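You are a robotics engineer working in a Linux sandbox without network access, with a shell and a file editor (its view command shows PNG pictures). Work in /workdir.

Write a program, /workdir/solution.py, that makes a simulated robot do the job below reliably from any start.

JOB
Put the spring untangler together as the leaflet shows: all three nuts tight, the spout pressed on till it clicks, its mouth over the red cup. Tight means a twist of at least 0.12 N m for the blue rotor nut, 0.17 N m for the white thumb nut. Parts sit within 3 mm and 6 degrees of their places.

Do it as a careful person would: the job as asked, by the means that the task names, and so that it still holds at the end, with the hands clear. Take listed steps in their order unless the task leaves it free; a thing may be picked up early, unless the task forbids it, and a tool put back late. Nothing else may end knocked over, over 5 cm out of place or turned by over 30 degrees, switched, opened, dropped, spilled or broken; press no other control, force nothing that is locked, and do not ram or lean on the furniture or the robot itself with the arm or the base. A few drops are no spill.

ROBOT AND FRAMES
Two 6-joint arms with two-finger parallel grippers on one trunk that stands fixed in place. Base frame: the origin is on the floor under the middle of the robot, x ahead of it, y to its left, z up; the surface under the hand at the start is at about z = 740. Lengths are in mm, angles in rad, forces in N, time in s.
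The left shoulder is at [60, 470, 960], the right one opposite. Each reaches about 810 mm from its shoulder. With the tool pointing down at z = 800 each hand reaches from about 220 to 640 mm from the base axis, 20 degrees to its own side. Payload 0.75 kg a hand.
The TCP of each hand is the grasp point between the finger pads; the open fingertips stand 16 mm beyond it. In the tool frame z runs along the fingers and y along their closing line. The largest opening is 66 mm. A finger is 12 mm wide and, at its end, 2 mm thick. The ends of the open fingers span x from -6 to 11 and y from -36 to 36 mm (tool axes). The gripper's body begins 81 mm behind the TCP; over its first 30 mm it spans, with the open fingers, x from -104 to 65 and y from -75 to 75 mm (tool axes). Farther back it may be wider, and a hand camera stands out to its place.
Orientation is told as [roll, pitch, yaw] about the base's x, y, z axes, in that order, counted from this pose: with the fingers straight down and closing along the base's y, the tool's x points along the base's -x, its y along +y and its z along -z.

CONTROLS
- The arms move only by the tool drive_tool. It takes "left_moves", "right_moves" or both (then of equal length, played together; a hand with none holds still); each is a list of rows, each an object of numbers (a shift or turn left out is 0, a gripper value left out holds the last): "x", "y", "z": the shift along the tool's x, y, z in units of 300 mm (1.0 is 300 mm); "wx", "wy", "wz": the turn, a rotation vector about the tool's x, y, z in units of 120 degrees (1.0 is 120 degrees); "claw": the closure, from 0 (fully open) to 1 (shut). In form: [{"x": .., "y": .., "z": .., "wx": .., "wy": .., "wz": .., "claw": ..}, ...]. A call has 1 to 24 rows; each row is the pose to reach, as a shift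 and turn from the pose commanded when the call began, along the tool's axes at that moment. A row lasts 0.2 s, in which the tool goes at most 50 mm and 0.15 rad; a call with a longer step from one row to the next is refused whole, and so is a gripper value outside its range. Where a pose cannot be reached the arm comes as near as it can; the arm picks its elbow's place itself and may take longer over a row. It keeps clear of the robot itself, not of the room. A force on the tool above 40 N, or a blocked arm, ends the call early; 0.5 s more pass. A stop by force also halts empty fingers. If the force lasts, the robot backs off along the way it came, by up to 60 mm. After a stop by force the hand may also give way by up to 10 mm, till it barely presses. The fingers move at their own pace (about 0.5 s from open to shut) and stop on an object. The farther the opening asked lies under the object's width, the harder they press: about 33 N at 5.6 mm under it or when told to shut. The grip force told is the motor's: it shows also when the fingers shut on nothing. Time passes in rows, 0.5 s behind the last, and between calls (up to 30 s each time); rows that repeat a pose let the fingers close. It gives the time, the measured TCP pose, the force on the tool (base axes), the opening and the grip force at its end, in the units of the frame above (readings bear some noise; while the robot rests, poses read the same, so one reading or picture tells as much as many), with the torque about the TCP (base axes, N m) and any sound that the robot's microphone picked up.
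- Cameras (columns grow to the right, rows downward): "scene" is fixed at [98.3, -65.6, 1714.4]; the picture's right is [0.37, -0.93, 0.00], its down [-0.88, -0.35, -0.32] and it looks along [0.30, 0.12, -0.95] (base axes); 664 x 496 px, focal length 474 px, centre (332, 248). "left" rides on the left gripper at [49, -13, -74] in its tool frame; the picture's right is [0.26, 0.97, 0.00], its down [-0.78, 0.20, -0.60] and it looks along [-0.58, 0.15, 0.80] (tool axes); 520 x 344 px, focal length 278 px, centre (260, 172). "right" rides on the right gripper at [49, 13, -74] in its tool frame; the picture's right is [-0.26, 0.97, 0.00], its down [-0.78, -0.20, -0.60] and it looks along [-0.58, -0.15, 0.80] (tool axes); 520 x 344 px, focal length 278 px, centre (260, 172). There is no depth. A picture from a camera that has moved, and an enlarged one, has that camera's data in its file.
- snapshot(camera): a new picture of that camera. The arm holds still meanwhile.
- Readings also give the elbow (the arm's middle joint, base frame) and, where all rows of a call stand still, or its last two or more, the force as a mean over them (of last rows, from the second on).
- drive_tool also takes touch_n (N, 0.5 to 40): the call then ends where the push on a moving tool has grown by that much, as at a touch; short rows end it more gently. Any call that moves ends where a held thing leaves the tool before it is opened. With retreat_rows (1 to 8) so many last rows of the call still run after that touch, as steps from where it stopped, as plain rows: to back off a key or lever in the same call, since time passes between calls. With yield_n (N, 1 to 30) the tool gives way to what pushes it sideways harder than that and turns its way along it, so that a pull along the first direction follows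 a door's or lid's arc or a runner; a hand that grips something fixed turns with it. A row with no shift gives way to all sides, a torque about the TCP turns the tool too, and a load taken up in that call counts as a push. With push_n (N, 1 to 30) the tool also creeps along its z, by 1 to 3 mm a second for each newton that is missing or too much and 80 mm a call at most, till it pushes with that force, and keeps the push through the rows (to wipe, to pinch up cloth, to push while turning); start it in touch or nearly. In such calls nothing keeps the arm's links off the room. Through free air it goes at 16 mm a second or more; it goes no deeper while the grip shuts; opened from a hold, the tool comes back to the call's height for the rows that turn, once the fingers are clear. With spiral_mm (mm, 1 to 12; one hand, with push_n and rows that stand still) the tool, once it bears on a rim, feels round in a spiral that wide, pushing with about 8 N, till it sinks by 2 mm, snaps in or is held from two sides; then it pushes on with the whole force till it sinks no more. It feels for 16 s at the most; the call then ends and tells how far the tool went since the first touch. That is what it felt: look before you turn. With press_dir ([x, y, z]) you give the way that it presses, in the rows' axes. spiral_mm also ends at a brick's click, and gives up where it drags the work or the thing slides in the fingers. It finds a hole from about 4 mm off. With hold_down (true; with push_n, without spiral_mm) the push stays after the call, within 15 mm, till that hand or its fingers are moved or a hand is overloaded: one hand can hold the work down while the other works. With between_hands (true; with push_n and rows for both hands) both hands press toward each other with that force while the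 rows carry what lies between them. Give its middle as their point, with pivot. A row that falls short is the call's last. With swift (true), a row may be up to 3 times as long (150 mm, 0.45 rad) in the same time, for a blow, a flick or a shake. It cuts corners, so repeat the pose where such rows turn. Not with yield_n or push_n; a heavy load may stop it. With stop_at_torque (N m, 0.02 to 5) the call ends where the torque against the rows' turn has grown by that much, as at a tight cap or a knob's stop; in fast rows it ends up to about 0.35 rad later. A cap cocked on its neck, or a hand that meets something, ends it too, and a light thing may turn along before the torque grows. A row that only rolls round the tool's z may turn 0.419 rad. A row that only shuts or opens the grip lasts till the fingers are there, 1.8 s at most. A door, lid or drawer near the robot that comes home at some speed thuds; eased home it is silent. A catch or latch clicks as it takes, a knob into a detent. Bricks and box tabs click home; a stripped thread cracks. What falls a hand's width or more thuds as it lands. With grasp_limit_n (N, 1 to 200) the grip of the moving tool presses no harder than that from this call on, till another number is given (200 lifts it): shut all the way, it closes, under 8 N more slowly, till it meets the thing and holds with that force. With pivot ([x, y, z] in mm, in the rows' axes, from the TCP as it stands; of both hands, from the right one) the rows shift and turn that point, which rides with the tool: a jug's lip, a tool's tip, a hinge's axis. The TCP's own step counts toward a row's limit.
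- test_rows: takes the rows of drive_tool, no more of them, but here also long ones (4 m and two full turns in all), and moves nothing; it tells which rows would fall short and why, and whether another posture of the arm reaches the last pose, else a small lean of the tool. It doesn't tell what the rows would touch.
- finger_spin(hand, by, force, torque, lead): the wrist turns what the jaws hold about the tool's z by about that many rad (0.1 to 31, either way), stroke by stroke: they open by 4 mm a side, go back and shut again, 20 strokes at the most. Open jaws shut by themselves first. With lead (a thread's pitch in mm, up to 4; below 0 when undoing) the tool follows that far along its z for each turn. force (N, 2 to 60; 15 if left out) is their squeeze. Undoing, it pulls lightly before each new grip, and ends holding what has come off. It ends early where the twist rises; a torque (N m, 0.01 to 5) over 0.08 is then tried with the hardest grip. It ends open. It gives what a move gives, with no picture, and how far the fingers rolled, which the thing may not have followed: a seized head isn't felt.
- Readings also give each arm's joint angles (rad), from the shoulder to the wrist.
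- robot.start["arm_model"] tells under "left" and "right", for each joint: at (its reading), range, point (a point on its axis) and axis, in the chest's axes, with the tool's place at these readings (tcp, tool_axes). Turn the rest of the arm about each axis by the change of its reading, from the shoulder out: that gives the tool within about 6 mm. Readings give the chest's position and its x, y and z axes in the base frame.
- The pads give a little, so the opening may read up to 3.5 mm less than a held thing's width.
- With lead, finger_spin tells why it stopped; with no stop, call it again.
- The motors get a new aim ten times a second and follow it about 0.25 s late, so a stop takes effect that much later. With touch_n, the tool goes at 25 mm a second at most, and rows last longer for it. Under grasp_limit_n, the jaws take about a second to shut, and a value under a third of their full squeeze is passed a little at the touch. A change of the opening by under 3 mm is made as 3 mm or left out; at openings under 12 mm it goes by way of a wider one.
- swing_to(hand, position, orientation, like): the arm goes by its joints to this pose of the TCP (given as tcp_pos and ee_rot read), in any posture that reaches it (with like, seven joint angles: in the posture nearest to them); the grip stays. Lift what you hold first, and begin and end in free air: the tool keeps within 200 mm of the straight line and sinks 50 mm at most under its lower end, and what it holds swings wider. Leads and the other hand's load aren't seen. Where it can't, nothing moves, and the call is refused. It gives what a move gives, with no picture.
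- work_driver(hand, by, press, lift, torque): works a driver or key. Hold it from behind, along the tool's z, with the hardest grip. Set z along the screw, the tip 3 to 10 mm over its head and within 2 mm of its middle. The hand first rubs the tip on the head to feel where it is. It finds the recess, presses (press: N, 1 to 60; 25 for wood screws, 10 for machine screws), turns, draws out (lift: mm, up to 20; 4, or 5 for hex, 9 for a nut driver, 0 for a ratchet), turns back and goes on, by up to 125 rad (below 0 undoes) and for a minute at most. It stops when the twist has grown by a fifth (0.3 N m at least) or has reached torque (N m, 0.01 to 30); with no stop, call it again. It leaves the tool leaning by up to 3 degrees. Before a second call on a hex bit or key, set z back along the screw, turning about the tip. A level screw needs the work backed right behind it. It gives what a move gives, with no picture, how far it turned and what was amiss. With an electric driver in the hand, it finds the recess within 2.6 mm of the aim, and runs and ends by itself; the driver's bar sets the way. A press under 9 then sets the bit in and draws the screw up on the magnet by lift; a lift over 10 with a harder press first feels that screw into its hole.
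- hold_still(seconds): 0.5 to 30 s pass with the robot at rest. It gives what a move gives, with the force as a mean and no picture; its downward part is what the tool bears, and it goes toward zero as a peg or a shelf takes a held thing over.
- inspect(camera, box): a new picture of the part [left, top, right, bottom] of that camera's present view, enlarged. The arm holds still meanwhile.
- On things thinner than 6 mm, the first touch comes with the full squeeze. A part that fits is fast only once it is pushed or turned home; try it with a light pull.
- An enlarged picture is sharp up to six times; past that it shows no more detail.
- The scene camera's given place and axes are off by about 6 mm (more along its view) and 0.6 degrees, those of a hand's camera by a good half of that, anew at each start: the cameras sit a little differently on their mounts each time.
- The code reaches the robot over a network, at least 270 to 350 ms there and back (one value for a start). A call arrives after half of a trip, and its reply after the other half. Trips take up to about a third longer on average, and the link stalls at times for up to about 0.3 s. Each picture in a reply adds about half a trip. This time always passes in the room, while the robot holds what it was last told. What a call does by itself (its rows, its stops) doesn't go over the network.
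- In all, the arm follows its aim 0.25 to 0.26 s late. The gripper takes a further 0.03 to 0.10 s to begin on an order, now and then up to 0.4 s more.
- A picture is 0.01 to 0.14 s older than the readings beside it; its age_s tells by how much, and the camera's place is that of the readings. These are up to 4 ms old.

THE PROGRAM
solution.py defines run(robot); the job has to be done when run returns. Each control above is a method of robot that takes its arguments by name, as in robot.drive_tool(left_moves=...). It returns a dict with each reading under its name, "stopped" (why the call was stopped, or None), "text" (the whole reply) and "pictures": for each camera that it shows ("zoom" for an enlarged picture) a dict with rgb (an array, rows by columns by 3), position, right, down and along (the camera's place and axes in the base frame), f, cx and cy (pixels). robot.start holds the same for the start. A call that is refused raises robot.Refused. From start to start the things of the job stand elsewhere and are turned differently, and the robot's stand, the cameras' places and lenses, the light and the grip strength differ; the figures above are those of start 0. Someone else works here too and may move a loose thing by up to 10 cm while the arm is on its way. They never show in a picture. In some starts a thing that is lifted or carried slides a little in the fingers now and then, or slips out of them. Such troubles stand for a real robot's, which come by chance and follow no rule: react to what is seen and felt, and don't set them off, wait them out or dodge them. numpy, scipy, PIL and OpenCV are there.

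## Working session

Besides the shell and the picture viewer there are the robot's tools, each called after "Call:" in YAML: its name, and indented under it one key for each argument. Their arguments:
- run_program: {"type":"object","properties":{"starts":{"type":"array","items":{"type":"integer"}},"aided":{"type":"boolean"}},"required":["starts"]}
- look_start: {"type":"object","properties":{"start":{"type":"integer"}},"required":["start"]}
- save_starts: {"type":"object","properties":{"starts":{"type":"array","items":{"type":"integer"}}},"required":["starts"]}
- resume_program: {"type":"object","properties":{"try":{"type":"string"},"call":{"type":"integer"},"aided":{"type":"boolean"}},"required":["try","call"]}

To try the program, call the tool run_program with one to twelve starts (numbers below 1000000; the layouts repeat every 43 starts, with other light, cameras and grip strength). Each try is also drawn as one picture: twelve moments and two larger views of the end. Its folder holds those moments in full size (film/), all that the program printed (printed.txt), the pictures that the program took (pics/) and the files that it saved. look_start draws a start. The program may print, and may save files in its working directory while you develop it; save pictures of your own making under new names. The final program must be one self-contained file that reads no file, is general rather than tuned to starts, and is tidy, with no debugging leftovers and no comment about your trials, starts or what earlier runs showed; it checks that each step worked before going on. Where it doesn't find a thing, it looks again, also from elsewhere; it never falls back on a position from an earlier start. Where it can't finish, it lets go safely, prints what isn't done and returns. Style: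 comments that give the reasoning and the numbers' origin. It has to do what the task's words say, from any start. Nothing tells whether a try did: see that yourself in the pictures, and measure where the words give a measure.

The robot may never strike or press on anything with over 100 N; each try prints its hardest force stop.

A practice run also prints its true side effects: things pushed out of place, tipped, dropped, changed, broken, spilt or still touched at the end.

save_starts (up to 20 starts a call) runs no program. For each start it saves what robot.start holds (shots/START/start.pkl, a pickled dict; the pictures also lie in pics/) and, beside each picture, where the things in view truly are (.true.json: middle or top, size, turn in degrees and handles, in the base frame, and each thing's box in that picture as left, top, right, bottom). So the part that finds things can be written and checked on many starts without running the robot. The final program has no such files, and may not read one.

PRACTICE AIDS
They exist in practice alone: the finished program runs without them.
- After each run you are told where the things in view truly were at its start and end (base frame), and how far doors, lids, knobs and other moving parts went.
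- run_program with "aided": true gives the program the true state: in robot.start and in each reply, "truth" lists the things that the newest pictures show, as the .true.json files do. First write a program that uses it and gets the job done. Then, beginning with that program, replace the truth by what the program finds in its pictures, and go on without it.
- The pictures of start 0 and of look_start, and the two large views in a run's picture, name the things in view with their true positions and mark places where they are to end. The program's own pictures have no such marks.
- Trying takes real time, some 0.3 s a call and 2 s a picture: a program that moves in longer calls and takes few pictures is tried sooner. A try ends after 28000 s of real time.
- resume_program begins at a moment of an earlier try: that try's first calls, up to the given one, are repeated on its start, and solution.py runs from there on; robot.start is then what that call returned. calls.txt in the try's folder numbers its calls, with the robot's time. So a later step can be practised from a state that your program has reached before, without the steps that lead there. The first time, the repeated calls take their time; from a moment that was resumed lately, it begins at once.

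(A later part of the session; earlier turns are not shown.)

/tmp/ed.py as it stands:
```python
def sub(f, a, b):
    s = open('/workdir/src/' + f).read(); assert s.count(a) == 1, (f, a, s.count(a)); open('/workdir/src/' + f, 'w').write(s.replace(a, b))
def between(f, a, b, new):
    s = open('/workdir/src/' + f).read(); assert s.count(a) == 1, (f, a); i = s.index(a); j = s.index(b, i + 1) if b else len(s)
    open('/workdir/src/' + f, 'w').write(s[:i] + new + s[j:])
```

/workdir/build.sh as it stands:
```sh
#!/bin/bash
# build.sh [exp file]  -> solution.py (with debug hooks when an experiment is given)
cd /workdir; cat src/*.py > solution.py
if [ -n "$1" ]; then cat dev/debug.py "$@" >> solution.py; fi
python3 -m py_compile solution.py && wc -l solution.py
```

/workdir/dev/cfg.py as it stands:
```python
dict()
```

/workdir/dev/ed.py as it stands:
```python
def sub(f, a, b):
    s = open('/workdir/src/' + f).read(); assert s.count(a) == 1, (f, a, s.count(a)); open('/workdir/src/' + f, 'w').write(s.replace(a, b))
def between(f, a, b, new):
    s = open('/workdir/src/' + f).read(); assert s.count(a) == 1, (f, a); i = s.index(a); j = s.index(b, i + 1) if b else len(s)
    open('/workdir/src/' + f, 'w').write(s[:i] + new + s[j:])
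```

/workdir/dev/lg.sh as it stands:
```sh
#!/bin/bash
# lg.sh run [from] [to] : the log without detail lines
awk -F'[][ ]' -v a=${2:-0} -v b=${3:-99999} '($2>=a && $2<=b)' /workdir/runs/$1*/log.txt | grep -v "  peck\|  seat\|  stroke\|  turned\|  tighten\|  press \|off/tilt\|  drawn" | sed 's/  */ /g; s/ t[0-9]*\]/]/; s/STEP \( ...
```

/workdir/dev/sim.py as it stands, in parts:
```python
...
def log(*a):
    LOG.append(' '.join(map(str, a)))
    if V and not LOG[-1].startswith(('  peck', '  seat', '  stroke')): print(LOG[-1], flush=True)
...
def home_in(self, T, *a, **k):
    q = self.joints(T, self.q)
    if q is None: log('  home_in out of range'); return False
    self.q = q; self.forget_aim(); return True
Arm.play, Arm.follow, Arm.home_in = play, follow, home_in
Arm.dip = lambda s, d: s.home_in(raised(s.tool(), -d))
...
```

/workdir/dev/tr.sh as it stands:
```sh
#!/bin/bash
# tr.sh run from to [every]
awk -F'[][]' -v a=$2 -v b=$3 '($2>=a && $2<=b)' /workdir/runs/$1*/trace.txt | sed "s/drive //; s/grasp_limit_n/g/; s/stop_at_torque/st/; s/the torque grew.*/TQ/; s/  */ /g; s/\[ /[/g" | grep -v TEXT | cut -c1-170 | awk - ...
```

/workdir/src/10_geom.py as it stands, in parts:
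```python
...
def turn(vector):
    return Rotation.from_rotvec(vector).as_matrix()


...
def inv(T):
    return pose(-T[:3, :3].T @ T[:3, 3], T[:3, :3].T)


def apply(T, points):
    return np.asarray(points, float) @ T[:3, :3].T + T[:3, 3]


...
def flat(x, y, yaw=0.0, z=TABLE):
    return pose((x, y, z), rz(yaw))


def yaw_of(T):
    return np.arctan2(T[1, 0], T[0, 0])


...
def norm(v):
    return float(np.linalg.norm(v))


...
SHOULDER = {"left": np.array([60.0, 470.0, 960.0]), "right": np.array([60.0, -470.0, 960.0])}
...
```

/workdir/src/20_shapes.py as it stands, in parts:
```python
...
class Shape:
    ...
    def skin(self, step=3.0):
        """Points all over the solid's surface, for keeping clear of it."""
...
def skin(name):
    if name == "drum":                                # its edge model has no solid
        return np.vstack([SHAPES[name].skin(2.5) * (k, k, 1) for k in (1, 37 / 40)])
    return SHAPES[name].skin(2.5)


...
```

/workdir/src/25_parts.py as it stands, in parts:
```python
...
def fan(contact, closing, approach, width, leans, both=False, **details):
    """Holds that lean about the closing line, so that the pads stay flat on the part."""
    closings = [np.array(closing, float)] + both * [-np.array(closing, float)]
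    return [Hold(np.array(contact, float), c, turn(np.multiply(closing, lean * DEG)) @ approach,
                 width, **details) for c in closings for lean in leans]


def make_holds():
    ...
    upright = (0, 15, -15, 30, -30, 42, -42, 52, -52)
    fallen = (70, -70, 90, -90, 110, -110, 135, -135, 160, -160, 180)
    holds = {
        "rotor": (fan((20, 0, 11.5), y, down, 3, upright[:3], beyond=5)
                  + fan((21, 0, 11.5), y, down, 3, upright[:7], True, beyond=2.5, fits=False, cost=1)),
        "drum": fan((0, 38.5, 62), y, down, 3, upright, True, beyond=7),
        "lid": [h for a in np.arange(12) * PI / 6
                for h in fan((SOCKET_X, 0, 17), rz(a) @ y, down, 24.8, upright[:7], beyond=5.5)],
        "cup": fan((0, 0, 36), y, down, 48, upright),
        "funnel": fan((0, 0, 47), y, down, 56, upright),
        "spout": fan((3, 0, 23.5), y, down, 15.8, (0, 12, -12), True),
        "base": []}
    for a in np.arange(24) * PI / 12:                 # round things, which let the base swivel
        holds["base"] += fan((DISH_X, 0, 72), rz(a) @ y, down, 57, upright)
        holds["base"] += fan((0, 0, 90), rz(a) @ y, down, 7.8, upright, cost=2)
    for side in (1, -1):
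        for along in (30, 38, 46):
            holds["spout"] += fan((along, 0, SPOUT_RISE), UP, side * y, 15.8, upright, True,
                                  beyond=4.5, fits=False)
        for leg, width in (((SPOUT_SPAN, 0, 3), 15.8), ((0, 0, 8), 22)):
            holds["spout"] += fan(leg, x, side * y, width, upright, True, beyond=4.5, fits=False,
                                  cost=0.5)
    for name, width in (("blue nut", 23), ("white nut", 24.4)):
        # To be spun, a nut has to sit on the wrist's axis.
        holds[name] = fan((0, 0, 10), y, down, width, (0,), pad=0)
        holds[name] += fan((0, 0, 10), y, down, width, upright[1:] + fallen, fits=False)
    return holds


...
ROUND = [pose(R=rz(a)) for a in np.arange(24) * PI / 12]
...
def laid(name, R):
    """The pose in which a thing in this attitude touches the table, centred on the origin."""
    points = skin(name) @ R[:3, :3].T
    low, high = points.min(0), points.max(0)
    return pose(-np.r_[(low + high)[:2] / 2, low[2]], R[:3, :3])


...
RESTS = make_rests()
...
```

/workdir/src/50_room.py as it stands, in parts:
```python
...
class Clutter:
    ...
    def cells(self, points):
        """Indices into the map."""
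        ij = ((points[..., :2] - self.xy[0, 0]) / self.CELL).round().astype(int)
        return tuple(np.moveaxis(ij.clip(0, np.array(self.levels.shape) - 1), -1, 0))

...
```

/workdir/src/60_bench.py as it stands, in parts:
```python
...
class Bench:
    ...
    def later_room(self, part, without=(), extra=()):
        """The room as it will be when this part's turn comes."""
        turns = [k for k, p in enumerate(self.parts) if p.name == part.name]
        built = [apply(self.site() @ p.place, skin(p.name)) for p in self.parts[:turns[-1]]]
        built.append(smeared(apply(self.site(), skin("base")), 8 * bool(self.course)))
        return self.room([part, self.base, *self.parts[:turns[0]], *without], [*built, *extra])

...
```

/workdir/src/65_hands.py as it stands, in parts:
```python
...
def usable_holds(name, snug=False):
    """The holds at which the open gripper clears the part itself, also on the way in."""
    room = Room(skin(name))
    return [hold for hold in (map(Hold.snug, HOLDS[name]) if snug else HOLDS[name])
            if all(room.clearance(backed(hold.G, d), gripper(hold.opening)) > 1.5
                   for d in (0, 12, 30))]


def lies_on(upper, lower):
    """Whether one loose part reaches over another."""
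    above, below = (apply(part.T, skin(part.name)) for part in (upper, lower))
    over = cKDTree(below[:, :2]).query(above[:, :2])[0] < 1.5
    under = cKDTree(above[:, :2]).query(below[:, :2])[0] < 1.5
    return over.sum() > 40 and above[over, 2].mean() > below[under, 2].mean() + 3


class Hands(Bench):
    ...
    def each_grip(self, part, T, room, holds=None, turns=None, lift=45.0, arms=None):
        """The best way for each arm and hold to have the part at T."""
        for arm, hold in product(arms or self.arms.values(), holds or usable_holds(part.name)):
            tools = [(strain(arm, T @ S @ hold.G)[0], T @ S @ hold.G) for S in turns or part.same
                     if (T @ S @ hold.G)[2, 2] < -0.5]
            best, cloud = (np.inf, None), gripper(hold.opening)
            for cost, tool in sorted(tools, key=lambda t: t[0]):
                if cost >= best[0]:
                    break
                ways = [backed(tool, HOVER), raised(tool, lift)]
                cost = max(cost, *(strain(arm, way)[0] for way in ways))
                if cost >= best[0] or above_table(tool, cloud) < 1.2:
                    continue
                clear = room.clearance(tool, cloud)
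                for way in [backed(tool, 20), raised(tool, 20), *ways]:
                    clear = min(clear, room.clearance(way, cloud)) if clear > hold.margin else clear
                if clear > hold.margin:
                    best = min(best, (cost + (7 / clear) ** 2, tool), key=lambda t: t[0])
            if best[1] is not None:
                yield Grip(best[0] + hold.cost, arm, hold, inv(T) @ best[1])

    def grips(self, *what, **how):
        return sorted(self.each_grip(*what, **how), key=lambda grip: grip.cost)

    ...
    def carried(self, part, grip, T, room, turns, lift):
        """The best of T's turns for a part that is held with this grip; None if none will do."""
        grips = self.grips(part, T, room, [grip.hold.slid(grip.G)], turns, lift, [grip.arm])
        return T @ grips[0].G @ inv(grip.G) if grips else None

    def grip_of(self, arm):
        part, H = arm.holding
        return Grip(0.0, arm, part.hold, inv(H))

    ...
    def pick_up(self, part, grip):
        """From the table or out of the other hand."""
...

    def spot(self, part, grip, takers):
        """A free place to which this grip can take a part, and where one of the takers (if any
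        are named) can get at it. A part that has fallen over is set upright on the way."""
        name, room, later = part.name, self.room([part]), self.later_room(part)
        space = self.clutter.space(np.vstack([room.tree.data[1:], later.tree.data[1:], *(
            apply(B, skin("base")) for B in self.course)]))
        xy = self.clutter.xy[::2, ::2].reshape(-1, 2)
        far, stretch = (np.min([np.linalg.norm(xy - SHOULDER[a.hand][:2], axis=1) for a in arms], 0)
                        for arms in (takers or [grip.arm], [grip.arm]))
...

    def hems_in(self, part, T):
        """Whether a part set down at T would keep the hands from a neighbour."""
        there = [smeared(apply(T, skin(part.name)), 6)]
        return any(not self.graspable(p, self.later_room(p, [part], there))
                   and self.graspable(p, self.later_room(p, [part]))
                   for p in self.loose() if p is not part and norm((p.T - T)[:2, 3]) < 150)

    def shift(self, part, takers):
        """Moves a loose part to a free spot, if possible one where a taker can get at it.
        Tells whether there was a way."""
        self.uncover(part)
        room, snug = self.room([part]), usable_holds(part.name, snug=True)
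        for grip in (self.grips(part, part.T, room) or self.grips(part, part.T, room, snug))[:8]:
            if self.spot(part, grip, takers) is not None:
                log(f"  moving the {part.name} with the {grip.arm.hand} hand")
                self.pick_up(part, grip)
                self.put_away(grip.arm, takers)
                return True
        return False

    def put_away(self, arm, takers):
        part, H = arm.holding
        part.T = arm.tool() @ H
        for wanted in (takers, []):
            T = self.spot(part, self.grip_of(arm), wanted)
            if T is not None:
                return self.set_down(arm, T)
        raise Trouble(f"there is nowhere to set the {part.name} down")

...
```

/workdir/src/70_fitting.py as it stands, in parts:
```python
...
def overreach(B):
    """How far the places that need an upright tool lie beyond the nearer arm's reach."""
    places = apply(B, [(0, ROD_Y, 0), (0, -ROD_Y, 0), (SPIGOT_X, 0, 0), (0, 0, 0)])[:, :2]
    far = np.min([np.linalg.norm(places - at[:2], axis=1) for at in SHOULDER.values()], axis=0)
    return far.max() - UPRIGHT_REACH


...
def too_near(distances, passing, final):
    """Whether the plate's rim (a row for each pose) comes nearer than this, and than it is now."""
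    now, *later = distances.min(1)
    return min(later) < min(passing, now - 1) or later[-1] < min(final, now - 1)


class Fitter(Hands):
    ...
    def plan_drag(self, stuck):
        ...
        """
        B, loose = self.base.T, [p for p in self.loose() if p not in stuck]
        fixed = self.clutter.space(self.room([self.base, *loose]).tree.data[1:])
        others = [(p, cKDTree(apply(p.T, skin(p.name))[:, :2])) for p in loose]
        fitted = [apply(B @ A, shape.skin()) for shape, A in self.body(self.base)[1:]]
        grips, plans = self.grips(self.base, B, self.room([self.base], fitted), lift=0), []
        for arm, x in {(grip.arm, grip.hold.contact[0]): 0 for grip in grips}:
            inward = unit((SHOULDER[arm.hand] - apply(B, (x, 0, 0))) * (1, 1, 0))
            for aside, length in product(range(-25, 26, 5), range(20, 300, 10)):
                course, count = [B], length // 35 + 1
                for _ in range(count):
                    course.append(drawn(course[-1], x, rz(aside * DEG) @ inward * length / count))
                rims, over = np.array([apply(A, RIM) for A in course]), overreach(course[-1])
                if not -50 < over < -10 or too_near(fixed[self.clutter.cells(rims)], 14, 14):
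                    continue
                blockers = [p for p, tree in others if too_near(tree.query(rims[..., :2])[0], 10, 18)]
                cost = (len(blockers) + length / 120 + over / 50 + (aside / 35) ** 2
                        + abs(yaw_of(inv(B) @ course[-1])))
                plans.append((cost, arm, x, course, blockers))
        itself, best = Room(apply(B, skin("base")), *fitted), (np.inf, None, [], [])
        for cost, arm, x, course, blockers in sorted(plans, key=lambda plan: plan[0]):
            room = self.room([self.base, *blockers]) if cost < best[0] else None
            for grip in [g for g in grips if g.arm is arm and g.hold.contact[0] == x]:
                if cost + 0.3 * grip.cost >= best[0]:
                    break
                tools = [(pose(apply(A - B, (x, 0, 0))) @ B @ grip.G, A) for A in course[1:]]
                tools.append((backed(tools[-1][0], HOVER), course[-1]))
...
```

View /workdir/pics/a.png

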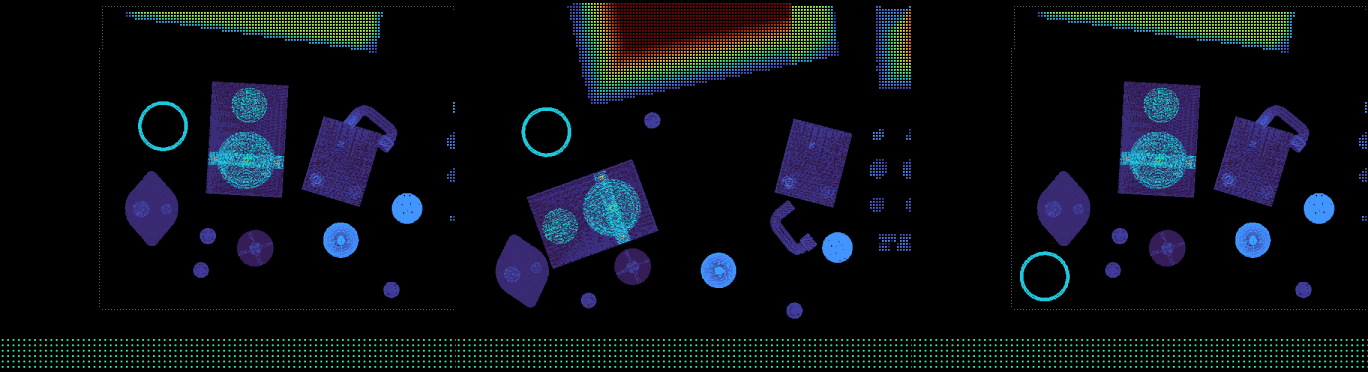

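```bash
cd /workdir && export OMP_NUM_THREADS=1 OPENBLAS_NUM_THREADS=1; cat > /tmp/e.py <<'EOF'
exec(open('/workdir/dev/ed.py').read())
between('65_hands.py','''    def spot(self, part, grip, takers):''','''    def hems_in(''','''    def spots(self, part, arm, takers):
        """Free places for a part, the best first: its pose there, and the turns that fit in.
        For a part that has fallen over, those at which it would stand upright come first."""
        name, spots = part.name, []
        space = self.clutter.space(np.vstack([
            self.room([part]).tree.data[1:], self.later_room(part).tree.data[1:],
            *(apply(B, skin("base")) for B in self.course)]))
        xy = self.clutter.xy[::2, ::2].reshape(-1, 2)
        far, stretch = (np.min([np.linalg.norm(xy - SHOULDER[a.hand][:2], axis=1) for a in arms], 0)
                        for arms in (takers or [arm], [arm]))
        remote = (((far - 520).clip(0) / 35) ** 2 + ((stretch - 520).clip(0) / 70) ** 2
                  + ((260 - xy[:, 0]).clip(0) / 20) ** 2
                  + np.linalg.norm(xy - part.T[:2, 3], axis=1) / 500)
        # Failing all else, it is let go just as it hangs in the hand.
        for rest in RESTS[name] + [laid(name, part.T)] * (not takers):
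            spins = part.same[::2] if abs(rest[2, 2]) < 0.99 else ROUND[:1]
            foot = np.unique((apply(rest, skin(name)) / 9).round() * (9, 9, 0), axis=0)
            spare = np.array([space[self.clutter.cells(xy[:, None] + apply(S, foot)[:, :2])].min(1)
                              for S in ROUND]).T
            most, chosen = spare.max(1), []
            for k in np.argsort(np.where(most < 7, np.inf, remote + (24 / most.clip(1)) ** 2)):
                if most[k] < 7 or len(chosen) == 16:
                    break
                if all(norm(xy[k] - at) >= 25 for at in chosen):
                    chosen.append(xy[k])
                    spots.append((flat(*xy[k]) @ rest, [
                        inv(rest) @ S @ rest @ spin for S, mm in zip(ROUND, spare[k])
                        for spin in spins if mm >= max(min(most[k] - 6, 16), 7)]))
        return spots

    def spot(self, part, grip, takers, spots):
        """The first of these places to which this grip can take a part, and where one of the
        takers (if any are named) can go on with it."""
        room, later = self.room([part]), self.later_room(part)
        for T, turns in spots:
            T = self.carried(part, grip, T, room, turns, 30)
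            if T is None or takers and not any(
                    self.each_grip(part, T, later, onward_holds(part.name, T), arms=takers)):
                continue
            if not self.hems_in(part, T):
                return T
        return None

''')
sub('65_hands.py','''def lies_on(''','''def onward_holds(name, T):
    """The holds that get a part at T nearer to being fitted. The tool leans by 52 degrees at the
    most, so a part that is upside down has to be laid on its side first."""
    holds = usable_holds(name)
    if name == "spout" or T[2, 2] > 0.99:
        return [hold for hold in holds if hold.fits != (name == "spout")]
    return [hold for hold in holds if -hold.G[2, 2] > (0.6 if T[2, 2] > -0.5 else -0.8)]


def lies_on(''')
between('65_hands.py','''        for grip in (self.grips(part, part.T, room) or''','''        return False

    def put_away''','''        spots, tried = lru_cache(lambda arm: self.spots(part, arm, takers)), []
        for grip in self.grips(part, part.T, room) or self.grips(part, part.T, room, snug):
            # The lean decides how far out the part can be set down, so each lean gets its turn.
            tried.append((grip.arm, round(grip.G[2, 2], 1)))
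            if tried.count(tried[-1]) <= 3 and self.spot(part, grip, takers, spots(grip.arm)) is not None:
                log(f"  moving the {part.name} with the {grip.arm.hand} hand")
                self.pick_up(part, grip)
                self.put_away(grip.arm, takers)
                return True
''')
sub('65_hands.py','''self.spot(part, self.grip_of(arm), wanted)''','''self.spot(part, self.grip_of(arm), wanted, self.spots(part, arm, wanted))''')
sub('65_hands.py','''holds or usable_holds(part.name)):''','''usable_holds(part.name) if holds is None else holds):''')
sub('25_parts.py','''        "cup": fan((0, 0, 36), y, down, 48, upright),
        "funnel": fan((0, 0, 47), y, down, 56, upright),
''','''''')
sub('25_parts.py','''    for name, width in (("blue nut", 23), ("white nut", 24.4)):''','''    for name, height, width in (("cup", 36, 48), ("funnel", 47, 56)):
        holds[name] = fan((0, 0, height), y, down, width, upright)
        holds[name] += fan((0, 0, height), y, down, width, fallen, fits=False)
    for name, width in (("blue nut", 23), ("white nut", 24.4)):''')
EOF
python3 /tmp/e.py; python3 dev/sim.py 11 13 14 203 10 3
```

```text
11 ok 22s [-111  -67] right the shaft | spout,rotor,bn,wn,spout,wn,funnel 
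13 ok 23s [-165  146] left the shaft | rotor,bn,drum,lid,wn,funnel,wn 
14 ok 19s [-83 125] left the shaft | drum,lid,wn,wn,cup,spout 
203 FAIL 2s  |  TROUBLE there is no way to draw the base into reach
10 ok 22s [-98 139] left the shaft | bn,drum,lid,lid,wn,wn 
3 ok 20s [-78 162] left the shaft | drum,lid,spout,bn,lid,wn,wn 
ok 5 of 6 moves 5.5
```

```bash
cd /workdir && export OMP_NUM_THREADS=1 OPENBLAS_NUM_THREADS=1; python3 dev/sim.py -v 203 | tail -1; python3 -c "
import cv2; cv2.imwrite('pics/a.png', cv2.imread('pics/a.png')[:, :456])"; ./build.sh dev/full.py; (python3 dev/sim.py -q 110-117 210-217 310-317 600-617 700-717 > /tmp/o3 2>&1 &)
```

```text
ok 0 of 1 moves 0.0
2794 solution.py
```

View /workdir/pics/a.png

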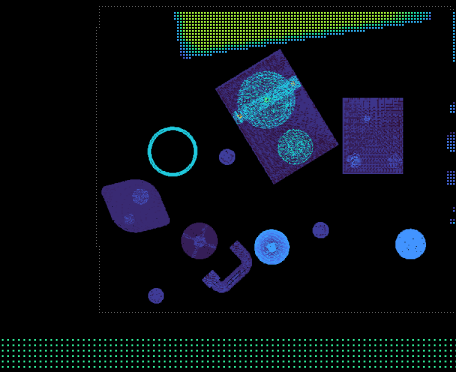

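```bash
cd /workdir && export OMP_NUM_THREADS=1 OPENBLAS_NUM_THREADS=1; cat > /tmp/e.py <<'EOF'
exec(open('/workdir/dev/ed.py').read())
sub('70_fitting.py','''product(range(-25, 26, 5), range(20, 300, 10))''','''product(range(-45, 46, 5), range(20, 300, 10))''')
sub('70_fitting.py','''                if not -50 < over < -10 or too_near(fixed[self.clutter.cells(rims)], 14, 14):
''','''                if (not -50 < over < max(-10, overreach(B) - 30)
                        or too_near(fixed[self.clutter.cells(rims)], 14, 14)):
''')
sub('70_fitting.py','''                cost = (len(blockers) + length / 120 + over / 50 + (aside / 35) ** 2
                        + abs(yaw_of(inv(B) @ course[-1])))
''','''                # A course that gets it only part of the way is a last resort.
                cost = (len(blockers) + length / 120 + over / 50 + (aside / 35) ** 2 + (aside / 32) ** 6
                        + abs(yaw_of(inv(B) @ course[-1])) + (over >= -10) * (8 + over / 10))
''')
EOF
python3 /tmp/e.py; python3 dev/sim.py 203; ./build.sh dev/full.py
```

```text
203 ok 42s [-187   52] left the dish [-23  97] left the shaft | rotor,wn,spout,funnel,rotor,bn,drum,lid,wn 
ok 1 of 1 moves 9.0
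2796 solution.py
```

Call:
run_program:
  starts: [10,11,13,14,15,16,18,19]

```text
start 10: the program ran to its end; ended at 2390 s after 1339 calls; force stops 1, the hardest at 40 N; side effects: none; picture: runs/029_start10/film.png
truly, at the start (base frame, mm): untangler base middle [504.0, -11.0, 823.0], turned -94.0 degrees; orange rotor middle [307.0, 34.0, 748.0], turned -47.0 degrees; clear drum middle [535.0, 146.0, 775.0], turned -92.0 degrees; black drum lid middle [411.0, 195.0, 751.0], turned -99.0 degrees; red catch cup middle [293.0, -233.0, 764.0], turned 109.0 degrees; yellow funnel middle [473.0, -211.0, 766.0], turned -155.0 degrees; blue rotor nut middle [386.0, 96.0, 747.0], turned 151.0 degrees; white thumb nut middle [394.0, -181.0, 747.0], turned -141.0 degrees; white thumb nut middle [571.0, -292.0, 747.0], turned 153.0 degrees; grey outlet spout middle [354.0, -86.0, 749.0], turned 131.0 degrees; brass thumb nut middle [463.0, -333.0, 747.0], turned -90.0 degrees; steel lever middle [330.0, -393.0, 754.0], turned 180.0 degrees; peg board middle [548.0, -178.0, 759.0], turned -96.0 degrees; ram bar middle [400.0, -390.0, 747.0], turned -90.0 degrees; red spacer middle [523.0, -335.0, 750.0], turned -90.0 degrees; brass thumb nut middle [463.0, -393.0, 747.0], turned -90.0 degrees
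truly, at the end (base frame, mm): untangler base middle [453.0, 92.0, 823.0], turned -70.0 degrees; orange rotor middle [441.0, 123.0, 829.0], turned -175.0 degrees; clear drum middle [441.0, 124.0, 847.0], turned -150.0 degrees; black drum lid middle [441.0, 123.0, 893.0], turned -69.0 degrees; red catch cup middle [474.0, 38.0, 836.0], turned -50.0 degrees; yellow funnel middle [435.0, 140.0, 913.0], turned -44.0 degrees; white thumb nut middle [490.0, 142.0, 897.0], turned -174.0 degrees; white thumb nut middle [392.0, 105.0, 897.0], turned -121.0 degrees; grey outlet spout middle [461.0, 71.0, 907.0], turned -70.0 degrees; steel lever middle [330.0, -393.0, 754.0], turned 180.0 degrees; black ball knob middle [330.0, -540.0, 753.0], turned -90.0 degrees; ram bar middle [400.0, -390.0, 747.0], turned -90.0 degrees; brass die middle [400.0, -540.0, 751.0], turned -90.0 degrees; brass thumb nut middle [463.0, -393.0, 747.0], turned -90.0 degrees; brass thumb nut middle [463.0, -333.0, 747.0], turned -90.0 degrees; red spacer middle [523.0, -390.0, 750.0], turned -90.0 degrees
[1338 t2390] END at step 14 of 14

start 11: the program ran to its end; ended at 1986 s after 1108 calls; force stops 0; side effects: press spring tipped; press spring was pushed out of place; picture: runs/029_start11/film.png
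truly, at the start (base frame, mm): untangler base middle [480.0, -1.0, 823.0], turned 89.0 degrees; orange rotor middle [354.0, -66.0, 748.0], turned -76.0 degrees; clear drum middle [499.0, 172.0, 775.0], turned -143.0 degrees; black drum lid middle [284.0, 118.0, 751.0], turned 11.0 degrees; red catch cup middle [262.0, -205.0, 764.0], turned -34.0 degrees; yellow funnel middle [620.0, -189.0, 758.0], turned 140.0 degrees; blue rotor nut middle [363.0, -154.0, 747.0], turned -127.0 degrees; white thumb nut middle [379.0, 58.0, 747.0], turned 134.0 degrees; white thumb nut middle [348.0, -204.0, 747.0], turned 160.0 degrees; grey outlet spout middle [334.0, -48.0, 758.0], turned -17.0 degrees; peg board middle [528.0, -194.0, 759.0], turned -73.0 degrees; brass thumb nut middle [413.0, -383.0, 747.0], turned -90.0 degrees; red spacer middle [473.0, -385.0, 750.0], turned -90.0 degrees; ram bar middle [350.0, -440.0, 747.0], turned -90.0 degrees
truly, at the end (base frame, mm): untangler base middle [417.0, -53.0, 823.0], turned 72.0 degrees; orange rotor middle [406.0, -85.0, 829.0], turned 12.0 degrees; clear drum middle [406.0, -86.0, 847.0], turned 135.0 degrees; black drum lid middle [406.0, -85.0, 893.0], turned 72.0 degrees; red catch cup middle [435.0, 3.0, 836.0], turned -141.0 degrees; yellow funnel middle [401.0, -102.0, 913.0], turned -121.0 degrees; white thumb nut middle [455.0, -101.0, 897.0], turned -125.0 degrees; white thumb nut middle [357.0, -69.0, 897.0], turned 116.0 degrees; grey outlet spout middle [424.0, -32.0, 907.0], turned 72.0 degrees; steel lever middle [280.0, -443.0, 754.0], turned 180.0 degrees; ram bar middle [350.0, -440.0, 747.0], turned -90.0 degrees; brass thumb nut middle [413.0, -383.0, 747.0], turned -90.0 degrees; brass thumb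 nut middle [413.0, -443.0, 747.0], turned -90.0 degrees; black ball knob middle [280.0, -590.0, 753.0], turned -90.0 degrees; brass die middle [350.0, -590.0, 751.0], turned -90.0 degrees; red spacer middle [473.0, -385.0, 750.0], turned -90.0 degrees
[1108 t1986] END at step 14 of 14

start 13: the program ran to its end; ended at 2021 s after 1116 calls; force stops 0; side effects: none; picture: runs/029_start13/film.png
truly, at the start (base frame, mm): untangler base middle [555.0, -11.0, 823.0], turned -111.0 degrees; orange rotor middle [454.0, 166.0, 748.0], turned 0.0 degrees; clear drum middle [572.0, 186.0, 775.0], turned -91.0 degrees; black drum lid middle [351.0, 156.0, 751.0], turned -14.0 degrees; red catch cup middle [423.0, -275.0, 764.0], turned 98.0 degrees; yellow funnel middle [329.0, -212.0, 766.0], turned -162.0 degrees; blue rotor nut middle [411.0, -4.0, 747.0], turned 45.0 degrees; white thumb nut middle [412.0, -65.0, 747.0], turned 120.0 degrees; white thumb nut middle [366.0, -215.0, 747.0], turned 115.0 degrees; grey outlet spout middle [347.0, -76.0, 749.0], turned -18.0 degrees; peg board middle [535.0, -201.0, 759.0], turned -90.0 degrees; brass thumb nut middle [463.0, -333.0, 747.0], turned -90.0 degrees; ram bar middle [400.0, -390.0, 747.0], turned -90.0 degrees; steel lever middle [330.0, -393.0, 754.0], turned -180.0 degrees; red spacer middle [523.0, -335.0, 750.0], turned -90.0 degrees; brass thumb nut middle [463.0, -393.0, 747.0], turned -90.0 degrees
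truly, at the end (base frame, mm): untangler base middle [453.0, 106.0, 823.0], turned -76.0 degrees; clear drum middle [444.0, 139.0, 847.0], turned -139.0 degrees; black drum lid middle [445.0, 139.0, 893.0], turned -76.0 degrees; red catch cup middle [467.0, 50.0, 836.0], turned -113.0 degrees; yellow funnel middle [441.0, 157.0, 913.0], turned 137.0 degrees; white thumb nut middle [495.0, 152.0, 897.0], turned -159.0 degrees; white thumb nut middle [394.0, 127.0, 897.0], turned -65.0 degrees; grey outlet spout middle [458.0, 85.0, 907.0], turned -76.0 degrees; steel lever middle [330.0, -393.0, 754.0], turned -180.0 degrees; black ball knob middle [330.0, -540.0, 753.0], turned -90.0 degrees; ram bar middle [400.0, -390.0, 747.0], turned -90.0 degrees; brass die middle [400.0, -540.0, 751.0], turned -90.0 degrees; brass thumb nut middle [463.0, -393.0, 747.0], turned -90.0 degrees; brass thumb nut middle [463.0, -333.0, 747.0], turned -90.0 degrees; red spacer middle [523.0, -390.0, 750.0], turned -90.0 degrees
[1116 t2021] END at step 14 of 14

start 14: the program ran to its end; ended at 1943 s after 1109 calls; force stops 0; side effects: none; picture: runs/029_start14/film.png
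truly, at the start (base frame, mm): untangler base middle [523.0, 12.0, 823.0], turned -3.0 degrees; orange rotor middle [342.0, -2.0, 748.0], turned -71.0 degrees; clear drum middle [545.0, 153.0, 775.0], turned -149.0 degrees; black drum lid middle [407.0, 170.0, 751.0], turned -90.0 degrees; red catch cup middle [409.0, -255.0, 764.0], turned 86.0 degrees; yellow funnel middle [356.0, -145.0, 766.0], turned 32.0 degrees; blue rotor nut middle [305.0, 88.0, 747.0], turned -39.0 degrees; white thumb nut middle [273.0, -230.0, 747.0], turned 120.0 degrees; white thumb nut middle [362.0, 77.0, 747.0], turned 87.0 degrees; grey outlet spout middle [543.0, -199.0, 753.0], turned 50.0 degrees; peg board middle [487.0, -146.0, 759.0], turned -107.0 degrees; brass thumb nut middle [463.0, -333.0, 747.0], turned -90.0 degrees; ram bar middle [400.0, -390.0, 747.0], turned -90.0 degrees; red spacer middle [523.0, -335.0, 750.0], turned -90.0 degrees; steel lever middle [330.0, -393.0, 754.0], turned 180.0 degrees; brass thumb nut middle [463.0, -393.0, 747.0], turned -90.0 degrees
truly, at the end (base frame, mm): untangler base middle [461.0, 97.0, 823.0], turned -19.0 degrees; orange rotor middle [429.0, 109.0, 829.0], turned -95.0 degrees; clear drum middle [428.0, 109.0, 847.0], turned 134.0 degrees; black drum lid middle [429.0, 109.0, 893.0], turned -19.0 degrees; red catch cup middle [515.0, 78.0, 836.0], turned -159.0 degrees; yellow funnel middle [356.0, -145.0, 766.0], turned 32.0 degrees; white thumb nut middle [412.0, 59.0, 897.0], turned -173.0 degrees; white thumb nut middle [446.0, 158.0, 897.0], turned -82.0 degrees; grey outlet spout middle [337.0, -25.0, 749.0], turned 150.0 degrees; steel lever middle [330.0, -393.0, 754.0], turned 180.0 degrees; black ball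 knob middle [330.0, -540.0, 753.0], turned -90.0 degrees; ram bar middle [400.0, -390.0, 747.0], turned -90.0 degrees; brass die middle [400.0, -540.0, 751.0], turned -90.0 degrees; brass thumb nut middle [463.0, -393.0, 747.0], turned -90.0 degrees; brass thumb nut middle [463.0, -333.0, 747.0], turned -90.0 degrees; red spacer middle [523.0, -390.0, 750.0], turned -90.0 degrees
[1109 t1943] END at step 11 of 14

start 15: the program ran to its end; ended at 1226 s after 732 calls; force stops 0; side effects: none; picture: runs/029_start15/film.png
truly, at the start (base frame, mm): untangler base middle [460.0, -64.0, 823.0], turned -90.0 degrees; orange rotor middle [287.0, 30.0, 748.0], turned -30.0 degrees; clear drum middle [547.0, 110.0, 775.0], turned -67.0 degrees; black drum lid middle [389.0, 140.0, 751.0], turned -95.0 degrees; red catch cup middle [325.0, -61.0, 764.0], turned 45.0 degrees; yellow funnel middle [335.0, -184.0, 766.0], turned 66.0 degrees; blue rotor nut middle [581.0, -104.0, 747.0], turned 126.0 degrees; white thumb nut middle [258.0, -216.0, 747.0], turned 104.0 degrees; white thumb nut middle [232.0, -295.0, 747.0], turned -98.0 degrees; grey outlet spout middle [427.0, -201.0, 749.0], turned -137.0 degrees; return spring middle [530.0, -385.0, 762.0], turned -90.0 degrees; red spacer middle [473.0, -385.0, 750.0], turned -90.0 degrees; return spring middle [530.0, -440.0, 762.0], turned -90.0 degrees; brass thumb nut middle [413.0, -383.0, 747.0], turned -90.0 degrees; red spacer middle [473.0, -440.0, 750.0], turned -90.0 degrees; brass thumb nut middle [413.0, -443.0, 747.0], turned -90.0 degrees
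truly, at the end (base frame, mm): untangler base middle [427.0, 58.0, 823.0], turned -64.0 degrees; orange rotor middle [412.0, 89.0, 829.0], turned 31.0 degrees; clear drum middle [412.0, 88.0, 847.0], turned -28.0 degrees; black drum lid middle [325.0, -298.0, 751.0], turned 14.0 degrees; red catch cup middle [325.0, -61.0, 764.0], turned 45.0 degrees; yellow funnel middle [335.0, -184.0, 766.0], turned 66.0 degrees; blue rotor nut middle [412.0, 88.0, 844.0], turned -12.0 degrees; white thumb nut middle [258.0, -216.0, 747.0], turned 104.0 degrees; white thumb nut middle [232.0, -295.0, 747.0], turned -98.0 degrees; grey outlet spout middle [427.0, -201.0, 749.0], turned -137.0 degrees; steel lever middle [280.0, -443.0, 754.0], turned 180.0 degrees; ram bar middle [350.0, -440.0, 747.0], turned -90.0 degrees; brass thumb nut middle [413.0, -383.0, 747.0], turned -90.0 degrees; brass thumb nut middle [413.0, -443.0, 747.0], turned -90.0 degrees; black ball knob middle [280.0, -590.0, 753.0], turned -90.0 degrees; brass die middle [350.0, -590.0, 751.0], turned -90.0 degrees
[730 t1196] END at step 6 of 14

start 16: the program ran to its end; ended at 1776 s after 976 calls; force stops 0; side effects: none; picture: runs/029_start16/film.png
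truly, at the start (base frame, mm): untangler base middle [517.0, -8.0, 823.0], turned -148.0 degrees; orange rotor middle [289.0, 42.0, 748.0], turned -95.0 degrees; clear drum middle [565.0, 173.0, 775.0], turned -85.0 degrees; black drum lid middle [441.0, 197.0, 751.0], turned -179.0 degrees; red catch cup middle [292.0, -239.0, 764.0], turned -179.0 degrees; yellow funnel middle [482.0, -181.0, 766.0], turned -102.0 degrees; blue rotor nut middle [351.0, 33.0, 747.0], turned -96.0 degrees; white thumb nut middle [278.0, -67.0, 747.0], turned -70.0 degrees; white thumb nut middle [378.0, -256.0, 747.0], turned 121.0 degrees; grey outlet spout middle [333.0, -116.0, 749.0], turned -124.0 degrees; brass thumb nut middle [463.0, -333.0, 747.0], turned -90.0 degrees; peg board middle [558.0, -204.0, 759.0], turned -89.0 degrees; red spacer middle [523.0, -335.0, 750.0], turned -90.0 degrees; ram bar middle [400.0, -390.0, 747.0], turned -90.0 degrees; brass thumb nut middle [463.0, -393.0, 747.0], turned -90.0 degrees; return spring middle [580.0, -335.0, 762.0], turned -90.0 degrees
truly, at the end (base frame, mm): untangler base middle [401.0, -109.0, 823.0], turned -148.0 degrees; orange rotor middle [430.0, -90.0, 829.0], turned -118.0 degrees; clear drum middle [430.0, -90.0, 847.0], turned -144.0 degrees; black drum lid middle [430.0, -90.0, 893.0], turned -148.0 degrees; red catch cup middle [352.0, -139.0, 836.0], turned -177.0 degrees; yellow funnel middle [445.0, -80.0, 913.0], turned -115.0 degrees; blue rotor nut middle [430.0, -91.0, 844.0], turned -66.0 degrees; white thumb nut middle [402.0, -47.0, 897.0], turned 104.0 degrees; white thumb nut middle [457.0, -135.0, 897.0], turned -140.0 degrees; grey outlet spout middle [382.0, -120.0, 907.0], turned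 -148.0 degrees; steel lever middle [330.0, -393.0, 754.0], turned 180.0 degrees; black ball knob middle [330.0, -540.0, 753.0], turned -90.0 degrees; ram bar middle [400.0, -390.0, 747.0], turned -90.0 degrees; brass die middle [400.0, -540.0, 751.0], turned -90.0 degrees; brass thumb nut middle [463.0, -393.0, 747.0], turned -90.0 degrees; brass thumb nut middle [463.0, -333.0, 747.0], turned -90.0 degrees
[976 t1776] END at step 14 of 14

start 18: the program ran to its end; ended at 1800 s after 985 calls; force stops 0; side effects: none; picture: runs/029_start18/film.png
truly, at the start (base frame, mm): untangler base middle [508.0, 83.0, 823.0], turned -97.0 degrees; orange rotor middle [337.0, 130.0, 748.0], turned 88.0 degrees; clear drum middle [542.0, 246.0, 775.0], turned 10.0 degrees; black drum lid middle [346.0, 309.0, 751.0], turned -23.0 degrees; red catch cup middle [384.0, -166.0, 764.0], turned 68.0 degrees; yellow funnel middle [435.0, -70.0, 766.0], turned 142.0 degrees; blue rotor nut middle [337.0, -33.0, 747.0], turned 65.0 degrees; white thumb nut middle [290.0, -77.0, 747.0], turned -101.0 degrees; white thumb nut middle [306.0, -161.0, 747.0], turned -16.0 degrees; grey outlet spout middle [336.0, 62.0, 749.0], turned 160.0 degrees; steel lever middle [330.0, -293.0, 754.0], turned -180.0 degrees; ram bar middle [400.0, -290.0, 747.0], turned -90.0 degrees; brass thumb nut middle [463.0, -233.0, 747.0], turned -90.0 degrees; peg board middle [505.0, -99.0, 759.0], turned -96.0 degrees; brass thumb nut middle [463.0, -293.0, 747.0], turned -90.0 degrees; red spacer middle [523.0, -235.0, 750.0], turned -90.0 degrees
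truly, at the end (base frame, mm): untangler base middle [455.0, 137.0, 823.0], turned -90.0 degrees; clear drum middle [454.0, 172.0, 847.0], turned -94.0 degrees; black drum lid middle [455.0, 171.0, 893.0], turned -90.0 degrees; red catch cup middle [456.0, 79.0, 836.0], turned 170.0 degrees; yellow funnel middle [454.0, 189.0, 913.0], turned 143.0 degrees; white thumb nut middle [507.0, 171.0, 897.0], turned 113.0 degrees; white thumb nut middle [403.0, 171.0, 897.0], turned 31.0 degrees; grey outlet spout middle [455.0, 115.0, 907.0], turned -90.0 degrees; black ball knob middle [330.0, -440.0, 753.0], turned -90.0 degrees; steel lever middle [330.0, -293.0, 754.0], turned -180.0 degrees; brass die middle [400.0, -440.0, 751.0], turned -90.0 degrees; ram bar middle [400.0, -290.0, 747.0], turned -90.0 degrees; brass thumb nut middle [463.0, -293.0, 747.0], turned -90.0 degrees; blue bridge middle [383.0, -610.0, 765.0], turned -90.0 degrees; brass thumb nut middle [463.0, -233.0, 747.0], turned -90.0 degrees
[985 t1800] END at step 14 of 14

start 19: the program ran to its end; ended at 1809 s after 1043 calls; force stops 0; side effects: none; picture: runs/029_start19/film.png
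truly, at the start (base frame, mm): untangler base middle [471.0, 48.0, 823.0], turned -152.0 degrees; orange rotor middle [254.0, 99.0, 748.0], turned -126.0 degrees; clear drum middle [498.0, 233.0, 775.0], turned -41.0 degrees; black drum lid middle [333.0, 229.0, 751.0], turned -90.0 degrees; red catch cup middle [348.0, -138.0, 764.0], turned -86.0 degrees; yellow funnel middle [435.0, -212.0, 766.0], turned -76.0 degrees; blue rotor nut middle [232.0, 219.0, 747.0], turned 5.0 degrees; white thumb nut middle [226.0, -158.0, 747.0], turned -123.0 degrees; white thumb nut middle [356.0, -229.0, 747.0], turned 145.0 degrees; grey outlet spout middle [340.0, -39.0, 749.0], turned -60.0 degrees; peg board middle [472.0, -138.0, 759.0], turned -81.0 degrees; brass thumb nut middle [413.0, -283.0, 747.0], turned -90.0 degrees; steel lever middle [280.0, -343.0, 754.0], turned -180.0 degrees; ram bar middle [350.0, -340.0, 747.0], turned -90.0 degrees; red spacer middle [473.0, -285.0, 750.0], turned -90.0 degrees; brass thumb nut middle [413.0, -343.0, 747.0], turned -90.0 degrees
truly, at the end (base frame, mm): untangler base middle [389.0, 114.0, 823.0], turned -165.0 degrees; orange rotor middle [422.0, 123.0, 829.0], turned 120.0 degrees; clear drum middle [421.0, 124.0, 847.0], turned -54.0 degrees; black drum lid middle [421.0, 123.0, 893.0], turned -165.0 degrees; red catch cup middle [332.0, 99.0, 836.0], turned 33.0 degrees; yellow funnel middle [439.0, 127.0, 913.0], turned 29.0 degrees; white thumb nut middle [435.0, 73.0, 897.0], turned 51.0 degrees; white thumb nut middle [408.0, 173.0, 897.0], turned -101.0 degrees; grey outlet spout middle [367.0, 108.0, 907.0], turned -165.0 degrees; steel lever middle [280.0, -343.0, 754.0], turned -180.0 degrees; black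 ball knob middle [280.0, -490.0, 753.0], turned -90.0 degrees; ram bar middle [350.0, -340.0, 747.0], turned -90.0 degrees; brass die middle [350.0, -490.0, 751.0], turned -90.0 degrees; brass thumb nut middle [413.0, -343.0, 747.0], turned -90.0 degrees; brass thumb nut middle [413.0, -283.0, 747.0], turned -90.0 degrees; red spacer middle [473.0, -340.0, 750.0], turned -90.0 degrees
[1043 t1809] END at step 14 of 14
```

```bash
cd /workdir && for s in 10 11 13 14 15 16 18 19; do echo "== $s"; dev/lg.sh 029_start$s 140 | sed 's/\[[0-9]*\] S\([0-9]*\) /S\1 /g; s/drawing base by/drag/g; s/moving/mv/g'; done; cat /tmp/o3
```

```text
== 10
S2 [142] mv blue nut l [169] mv drum l [193] mv lid l [214] there is nowhere to set lid down [224] drag [-98. 139.] mm l [249] fingers didn't close on base as they should [287] mv lid l [311] drag [-104. 147.] mm l [337] drag [-104. 121.] mm l [363] drag [-92. 106.] mm l [386] drag [-79. 90.] mm l [408] drag [-72. 69.] mm l [431] drag [-53. 60.] mm l [451] drag [-40. 44.] mm l S3 S4 S5 [664] drum isn't where it was S6 [734] mv lid l [736] drive_tool was refused: row 20 steps farther than a row can; nothing moved [744] mv lid l [821] base is nowhere to be seen S7 [887] mv white nut r S8 [1003] mv white nut r S9 S10 S11 [1220] passing spout to left hand S12 S13 [1338] END at step 14 of 14 
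== 11
S2 [142] mv spout r [171] mv rotor r [199] mv blue nut r [227] mv white nut l [234] white nut isn't where it was [260] drag [-111. -67.] mm r [285] drag [-94. -57.] mm r [314] drag [-50. -32.] mm r S3 S4 S5 S6 S7 S8 [718] mv white nut l S9 S10 S11 [947] passing spout to right hand [969] fingers didn't close on spout as they should [973] passing spout to right hand S12 [1027] mv funnel r S13 [1108] END at step 14 of 14 
== 13
S2 [142] mv rotor l [173] mv blue nut r [202] mv drum l [228] mv lid r [254] drag [-165. 146.] mm l [292] drag [-90. 94.] mm l [316] drag [-76. 66.] mm l [340] drag [-53. 46.] mm l S3 S4 S5 S6 S7 [639] mv white nut r S8 [764] mv funnel r [790] mv white nut r S9 S10 S11 [1016] passing spout to left hand S12 S13 [1116] END at step 14 of 14 
== 14
S2 [142] mv drum l [167] mv lid l [196] mv white nut l [232] drag [-83. 125.] mm l [263] drag [-51. 74.] mm l [284] drag [-40. 57.] mm l [309] drag [-35. 49.] mm l S3 S4 S5 S6 [571] lid is fast where it is S7 S8 [686] mv white nut r S9 S10 S11 [906] mv spout r [926] spout is fast where it is [930] mv spout r [954] spout is fast where it is [976] passing spout to left hand [993] hand has lost its way to spout [1003] passing spout to left hand [1017] hand has lost its way to spout [1053] passing spout to left hand [1070] fingers didn't close on spout as they should [1076] passing spout to left hand [1097] fingers didn't close on spout as they should [1109] END at step 11 of 14 
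== 15
S2 [174] mv lid r [202] lid isn't where it was [244] drag [-68. 156.] mm l [246] drive_tool was refused: row 3 steps farther than a row can; nothing moved [280] drag [-68. 156.] mm l [282] drive_tool was refused: row 8 steps farther than a row can; nothing moved [317] drag [-68. 156.] mm l [341] mv rotor l [364] drag [-64. 113.] mm l [389] drag [-58. 82.] mm l [410] drag [-47. 65.] mm l [431] drag [-31. 51.] mm l S3 S4 [498] mv blue nut r S5 S6 [693] no hand can get at lid [702] no hand can get at lid [709] no hand can get at lid [716] no hand can get at lid [723] no hand can get at lid [730] no hand can get at lid [730] END at step 6 of 14 
== 16
[163] drag [-141. -111.] mm r [186] drag [-117. -93.] mm r [209] drag [-93. -74.] mm r [230] drag [-78. -62.] mm r [250] drag [-62. -49.] mm r [280] drag [-39. -31.] mm r S3 S4 S5 S6 S7 S8 S9 S10 S11 [888] passing spout to right hand S12 S13 [976] END at step 14 of 14 
== 18
S2 [142] mv drum l [168] drag [-48. 64.] mm l [190] drag [-47. 37.] mm l [210] drag [-37. 34.] mm l [234] drag [-13. 21.] mm l S3 S4 S5 S6 [480] lid has slipped out of fingers S7 [538] mv white nut r S8 [635] mv white nut r S9 S10 S11 [853] passing spout to left hand S12 [913] funnel is fast where it is [936] funnel is fast where it is S13 [985] END at step 14 of 14 
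== 19
S2 [141] mv rotor l [164] mv lid l [185] drag [-116. 68.] mm l [207] drag [-97. 57.] mm l [230] drag [-72. 69.] mm l [254] drag [-49. 29.] mm l S3 S4 S5 S6 S7 [559] mv white nut r S8 [689] mv white nut r S9 S10 S11 [916] passing spout to left hand S12 S13 [1043] END at step 14 of 14 
110 FAIL 18s  | rotor,bn TROUBLE there is no way to draw the base into reach
111 ok 25s [-83 -72] right the shaft | rotor,cup,spout,bn,wn TROUBLE the left arm has no clear way
711 FAIL 22s [-120   98] left the dish | lid,spout,funnel,rotor TROUBLE no hand can get at the white nut
ok 58 of 60 moves 3.8
```

```bash
cd /workdir && grep -h "  drawn" runs/029_start1[069]/log.txt | sed 's/  */ /g; s/\(\.[0-9]\)[0-9]*/\1/g; s/ t[0-9]*\]/]/' | cut -c1-90; dev/tr.sh 029_start16 175 183 | grep -v fit | cut -c1-110; grep -h "40 N\|force" runs/029_start10/trace.txt | head -3 | cut -c1-260
```

```text
[330] drawn [-9.9 -0.3] 0.0 [ 0. 0. -5.2] [-2.1 1.2 0.4] False
[356] drawn [-7.8 -1.6] 0.1 [ 0. 0. -2.9] [-0.7 0.4 0.2] False
[379] drawn [-7.5 -2.6] 0.1 [ 0. 0. -4.9] [-0.4 -0.2 0.3] False
[400] drawn [-6.9 -1.2] 0.0 [ 0. 0. -3.7] [-0.7 -0.7 1.1] False
[423] drawn [-11.4 -0.9] 0.2 [ 0. 0. -3.1] [ 0.5 -0.8 0.1] False
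[444] drawn [-12.8 1.0] -0.0 [ 0. 0. -4.9] [0.7 0. 1.8] False
[465] drawn [-10.3 1.3] -0.2 [ 0. 0. -3.9] [ 1. -1.3 -0.1] False
[180] drawn [-3.2 -0.3] -0.1 [-7.4 -8.3 -8.5] [-2.4 -3.8 -0.4] True
[203] drawn [-2.1 0.6] -0.8 [-7.3 -8.0 -8.5] [-3.7 -3.6 -3.5] True
[223] drawn [26.0 2.0] 1.4 [ 0. 0. -18.2] [-0.9 -1.1 0. ] False
[243] drawn [26.1 2.7] 1.7 [ 0. 0. -17.9] [-2.6 -3. -0.4] False
[274] drawn [1.1 0.6] -0.2 [-4.9 -4.9 -6.5] [-4.7 -5.3 -1.8] True
[297] drawn [1.3 0.3] -0.0 [-5.9 -5.9 -7.0] [2. 2.4 0.2] True
[201] drawn [ 1.3 -2.7] 3.6 [-6.9 7.9 -6.9] [-1.2 0.9 -0.5] True
[223] drawn [ 1.7 -0.7] 2.8 [-7.5 9.4 -7.4] [-2.5 4. -3.5] True
[248] drawn [-1.0 -2.4] -2.0 [-6.8 -1.1 -2.2] [ 2.6 -2. -3.5] True
[272] drawn [ 3.1 -2.3] 2.3 [-4.3 7.7 -6.9] [-2.1 4.3 -0.3] True
[175] r 2 [473.4 -39.4 823.2] F [-11.2 -11.2 1.7] M [0.01 -0.26 -0.02] o 56.9 33.1 {'g': 200} 
[176] r 9 [446.2 -65.5 814.6] F [17.8 15.4 4. ] M [0.01 -0.13 0.19] o 54.7 27.0 
[177] r 2 [445.8 -65.8 814.6] F [-2.4 -3.8 -0.4] M [0.23 0.38 0.14] o 54.7 26.7 
[180] # drawn [-3.21 -0.37] -0.14213656951466172 [-7.43 -8.37 -8.57] [-2.4 -3.8 -0.4] True
[181] r 2 [445.4 -65.3 814.8] F [0.2 1.8 -0.2] M [-0.05 0.01 -0.02] o 65.9 0.1 
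[182] r 6 [442.7 -69. 829.8] F [4.5 3.9 -4.7] M [0.17 -0.08 -0.02] o 65.9 0.0 
[183] r 5 [438. -75.7 858.2] F [2.4 2.4 -4. ] M [0.19 -0.13 0.02] o 65.9 0.0 
[245] drive l 2 [512.9  24.9 857.7] F [-3.6  2.5  3.4] M [-0.1  -0.4   0.23] o 23.4 17.9  stopped in row 2 (left hand): the force on the tool passed its limit at 40 N (the readings are from after the stop); the commanded pose is now the measured one
[245]    TEXT stops so far: 1, the hardest at 40 N | stopped in row 2 (left hand): the force on the tool passed its limit at 40 N (the readings are from after the stop); the commanded pose is now the measured one
[246]    TEXT stops so far: 1, the hardest at 40 N
```

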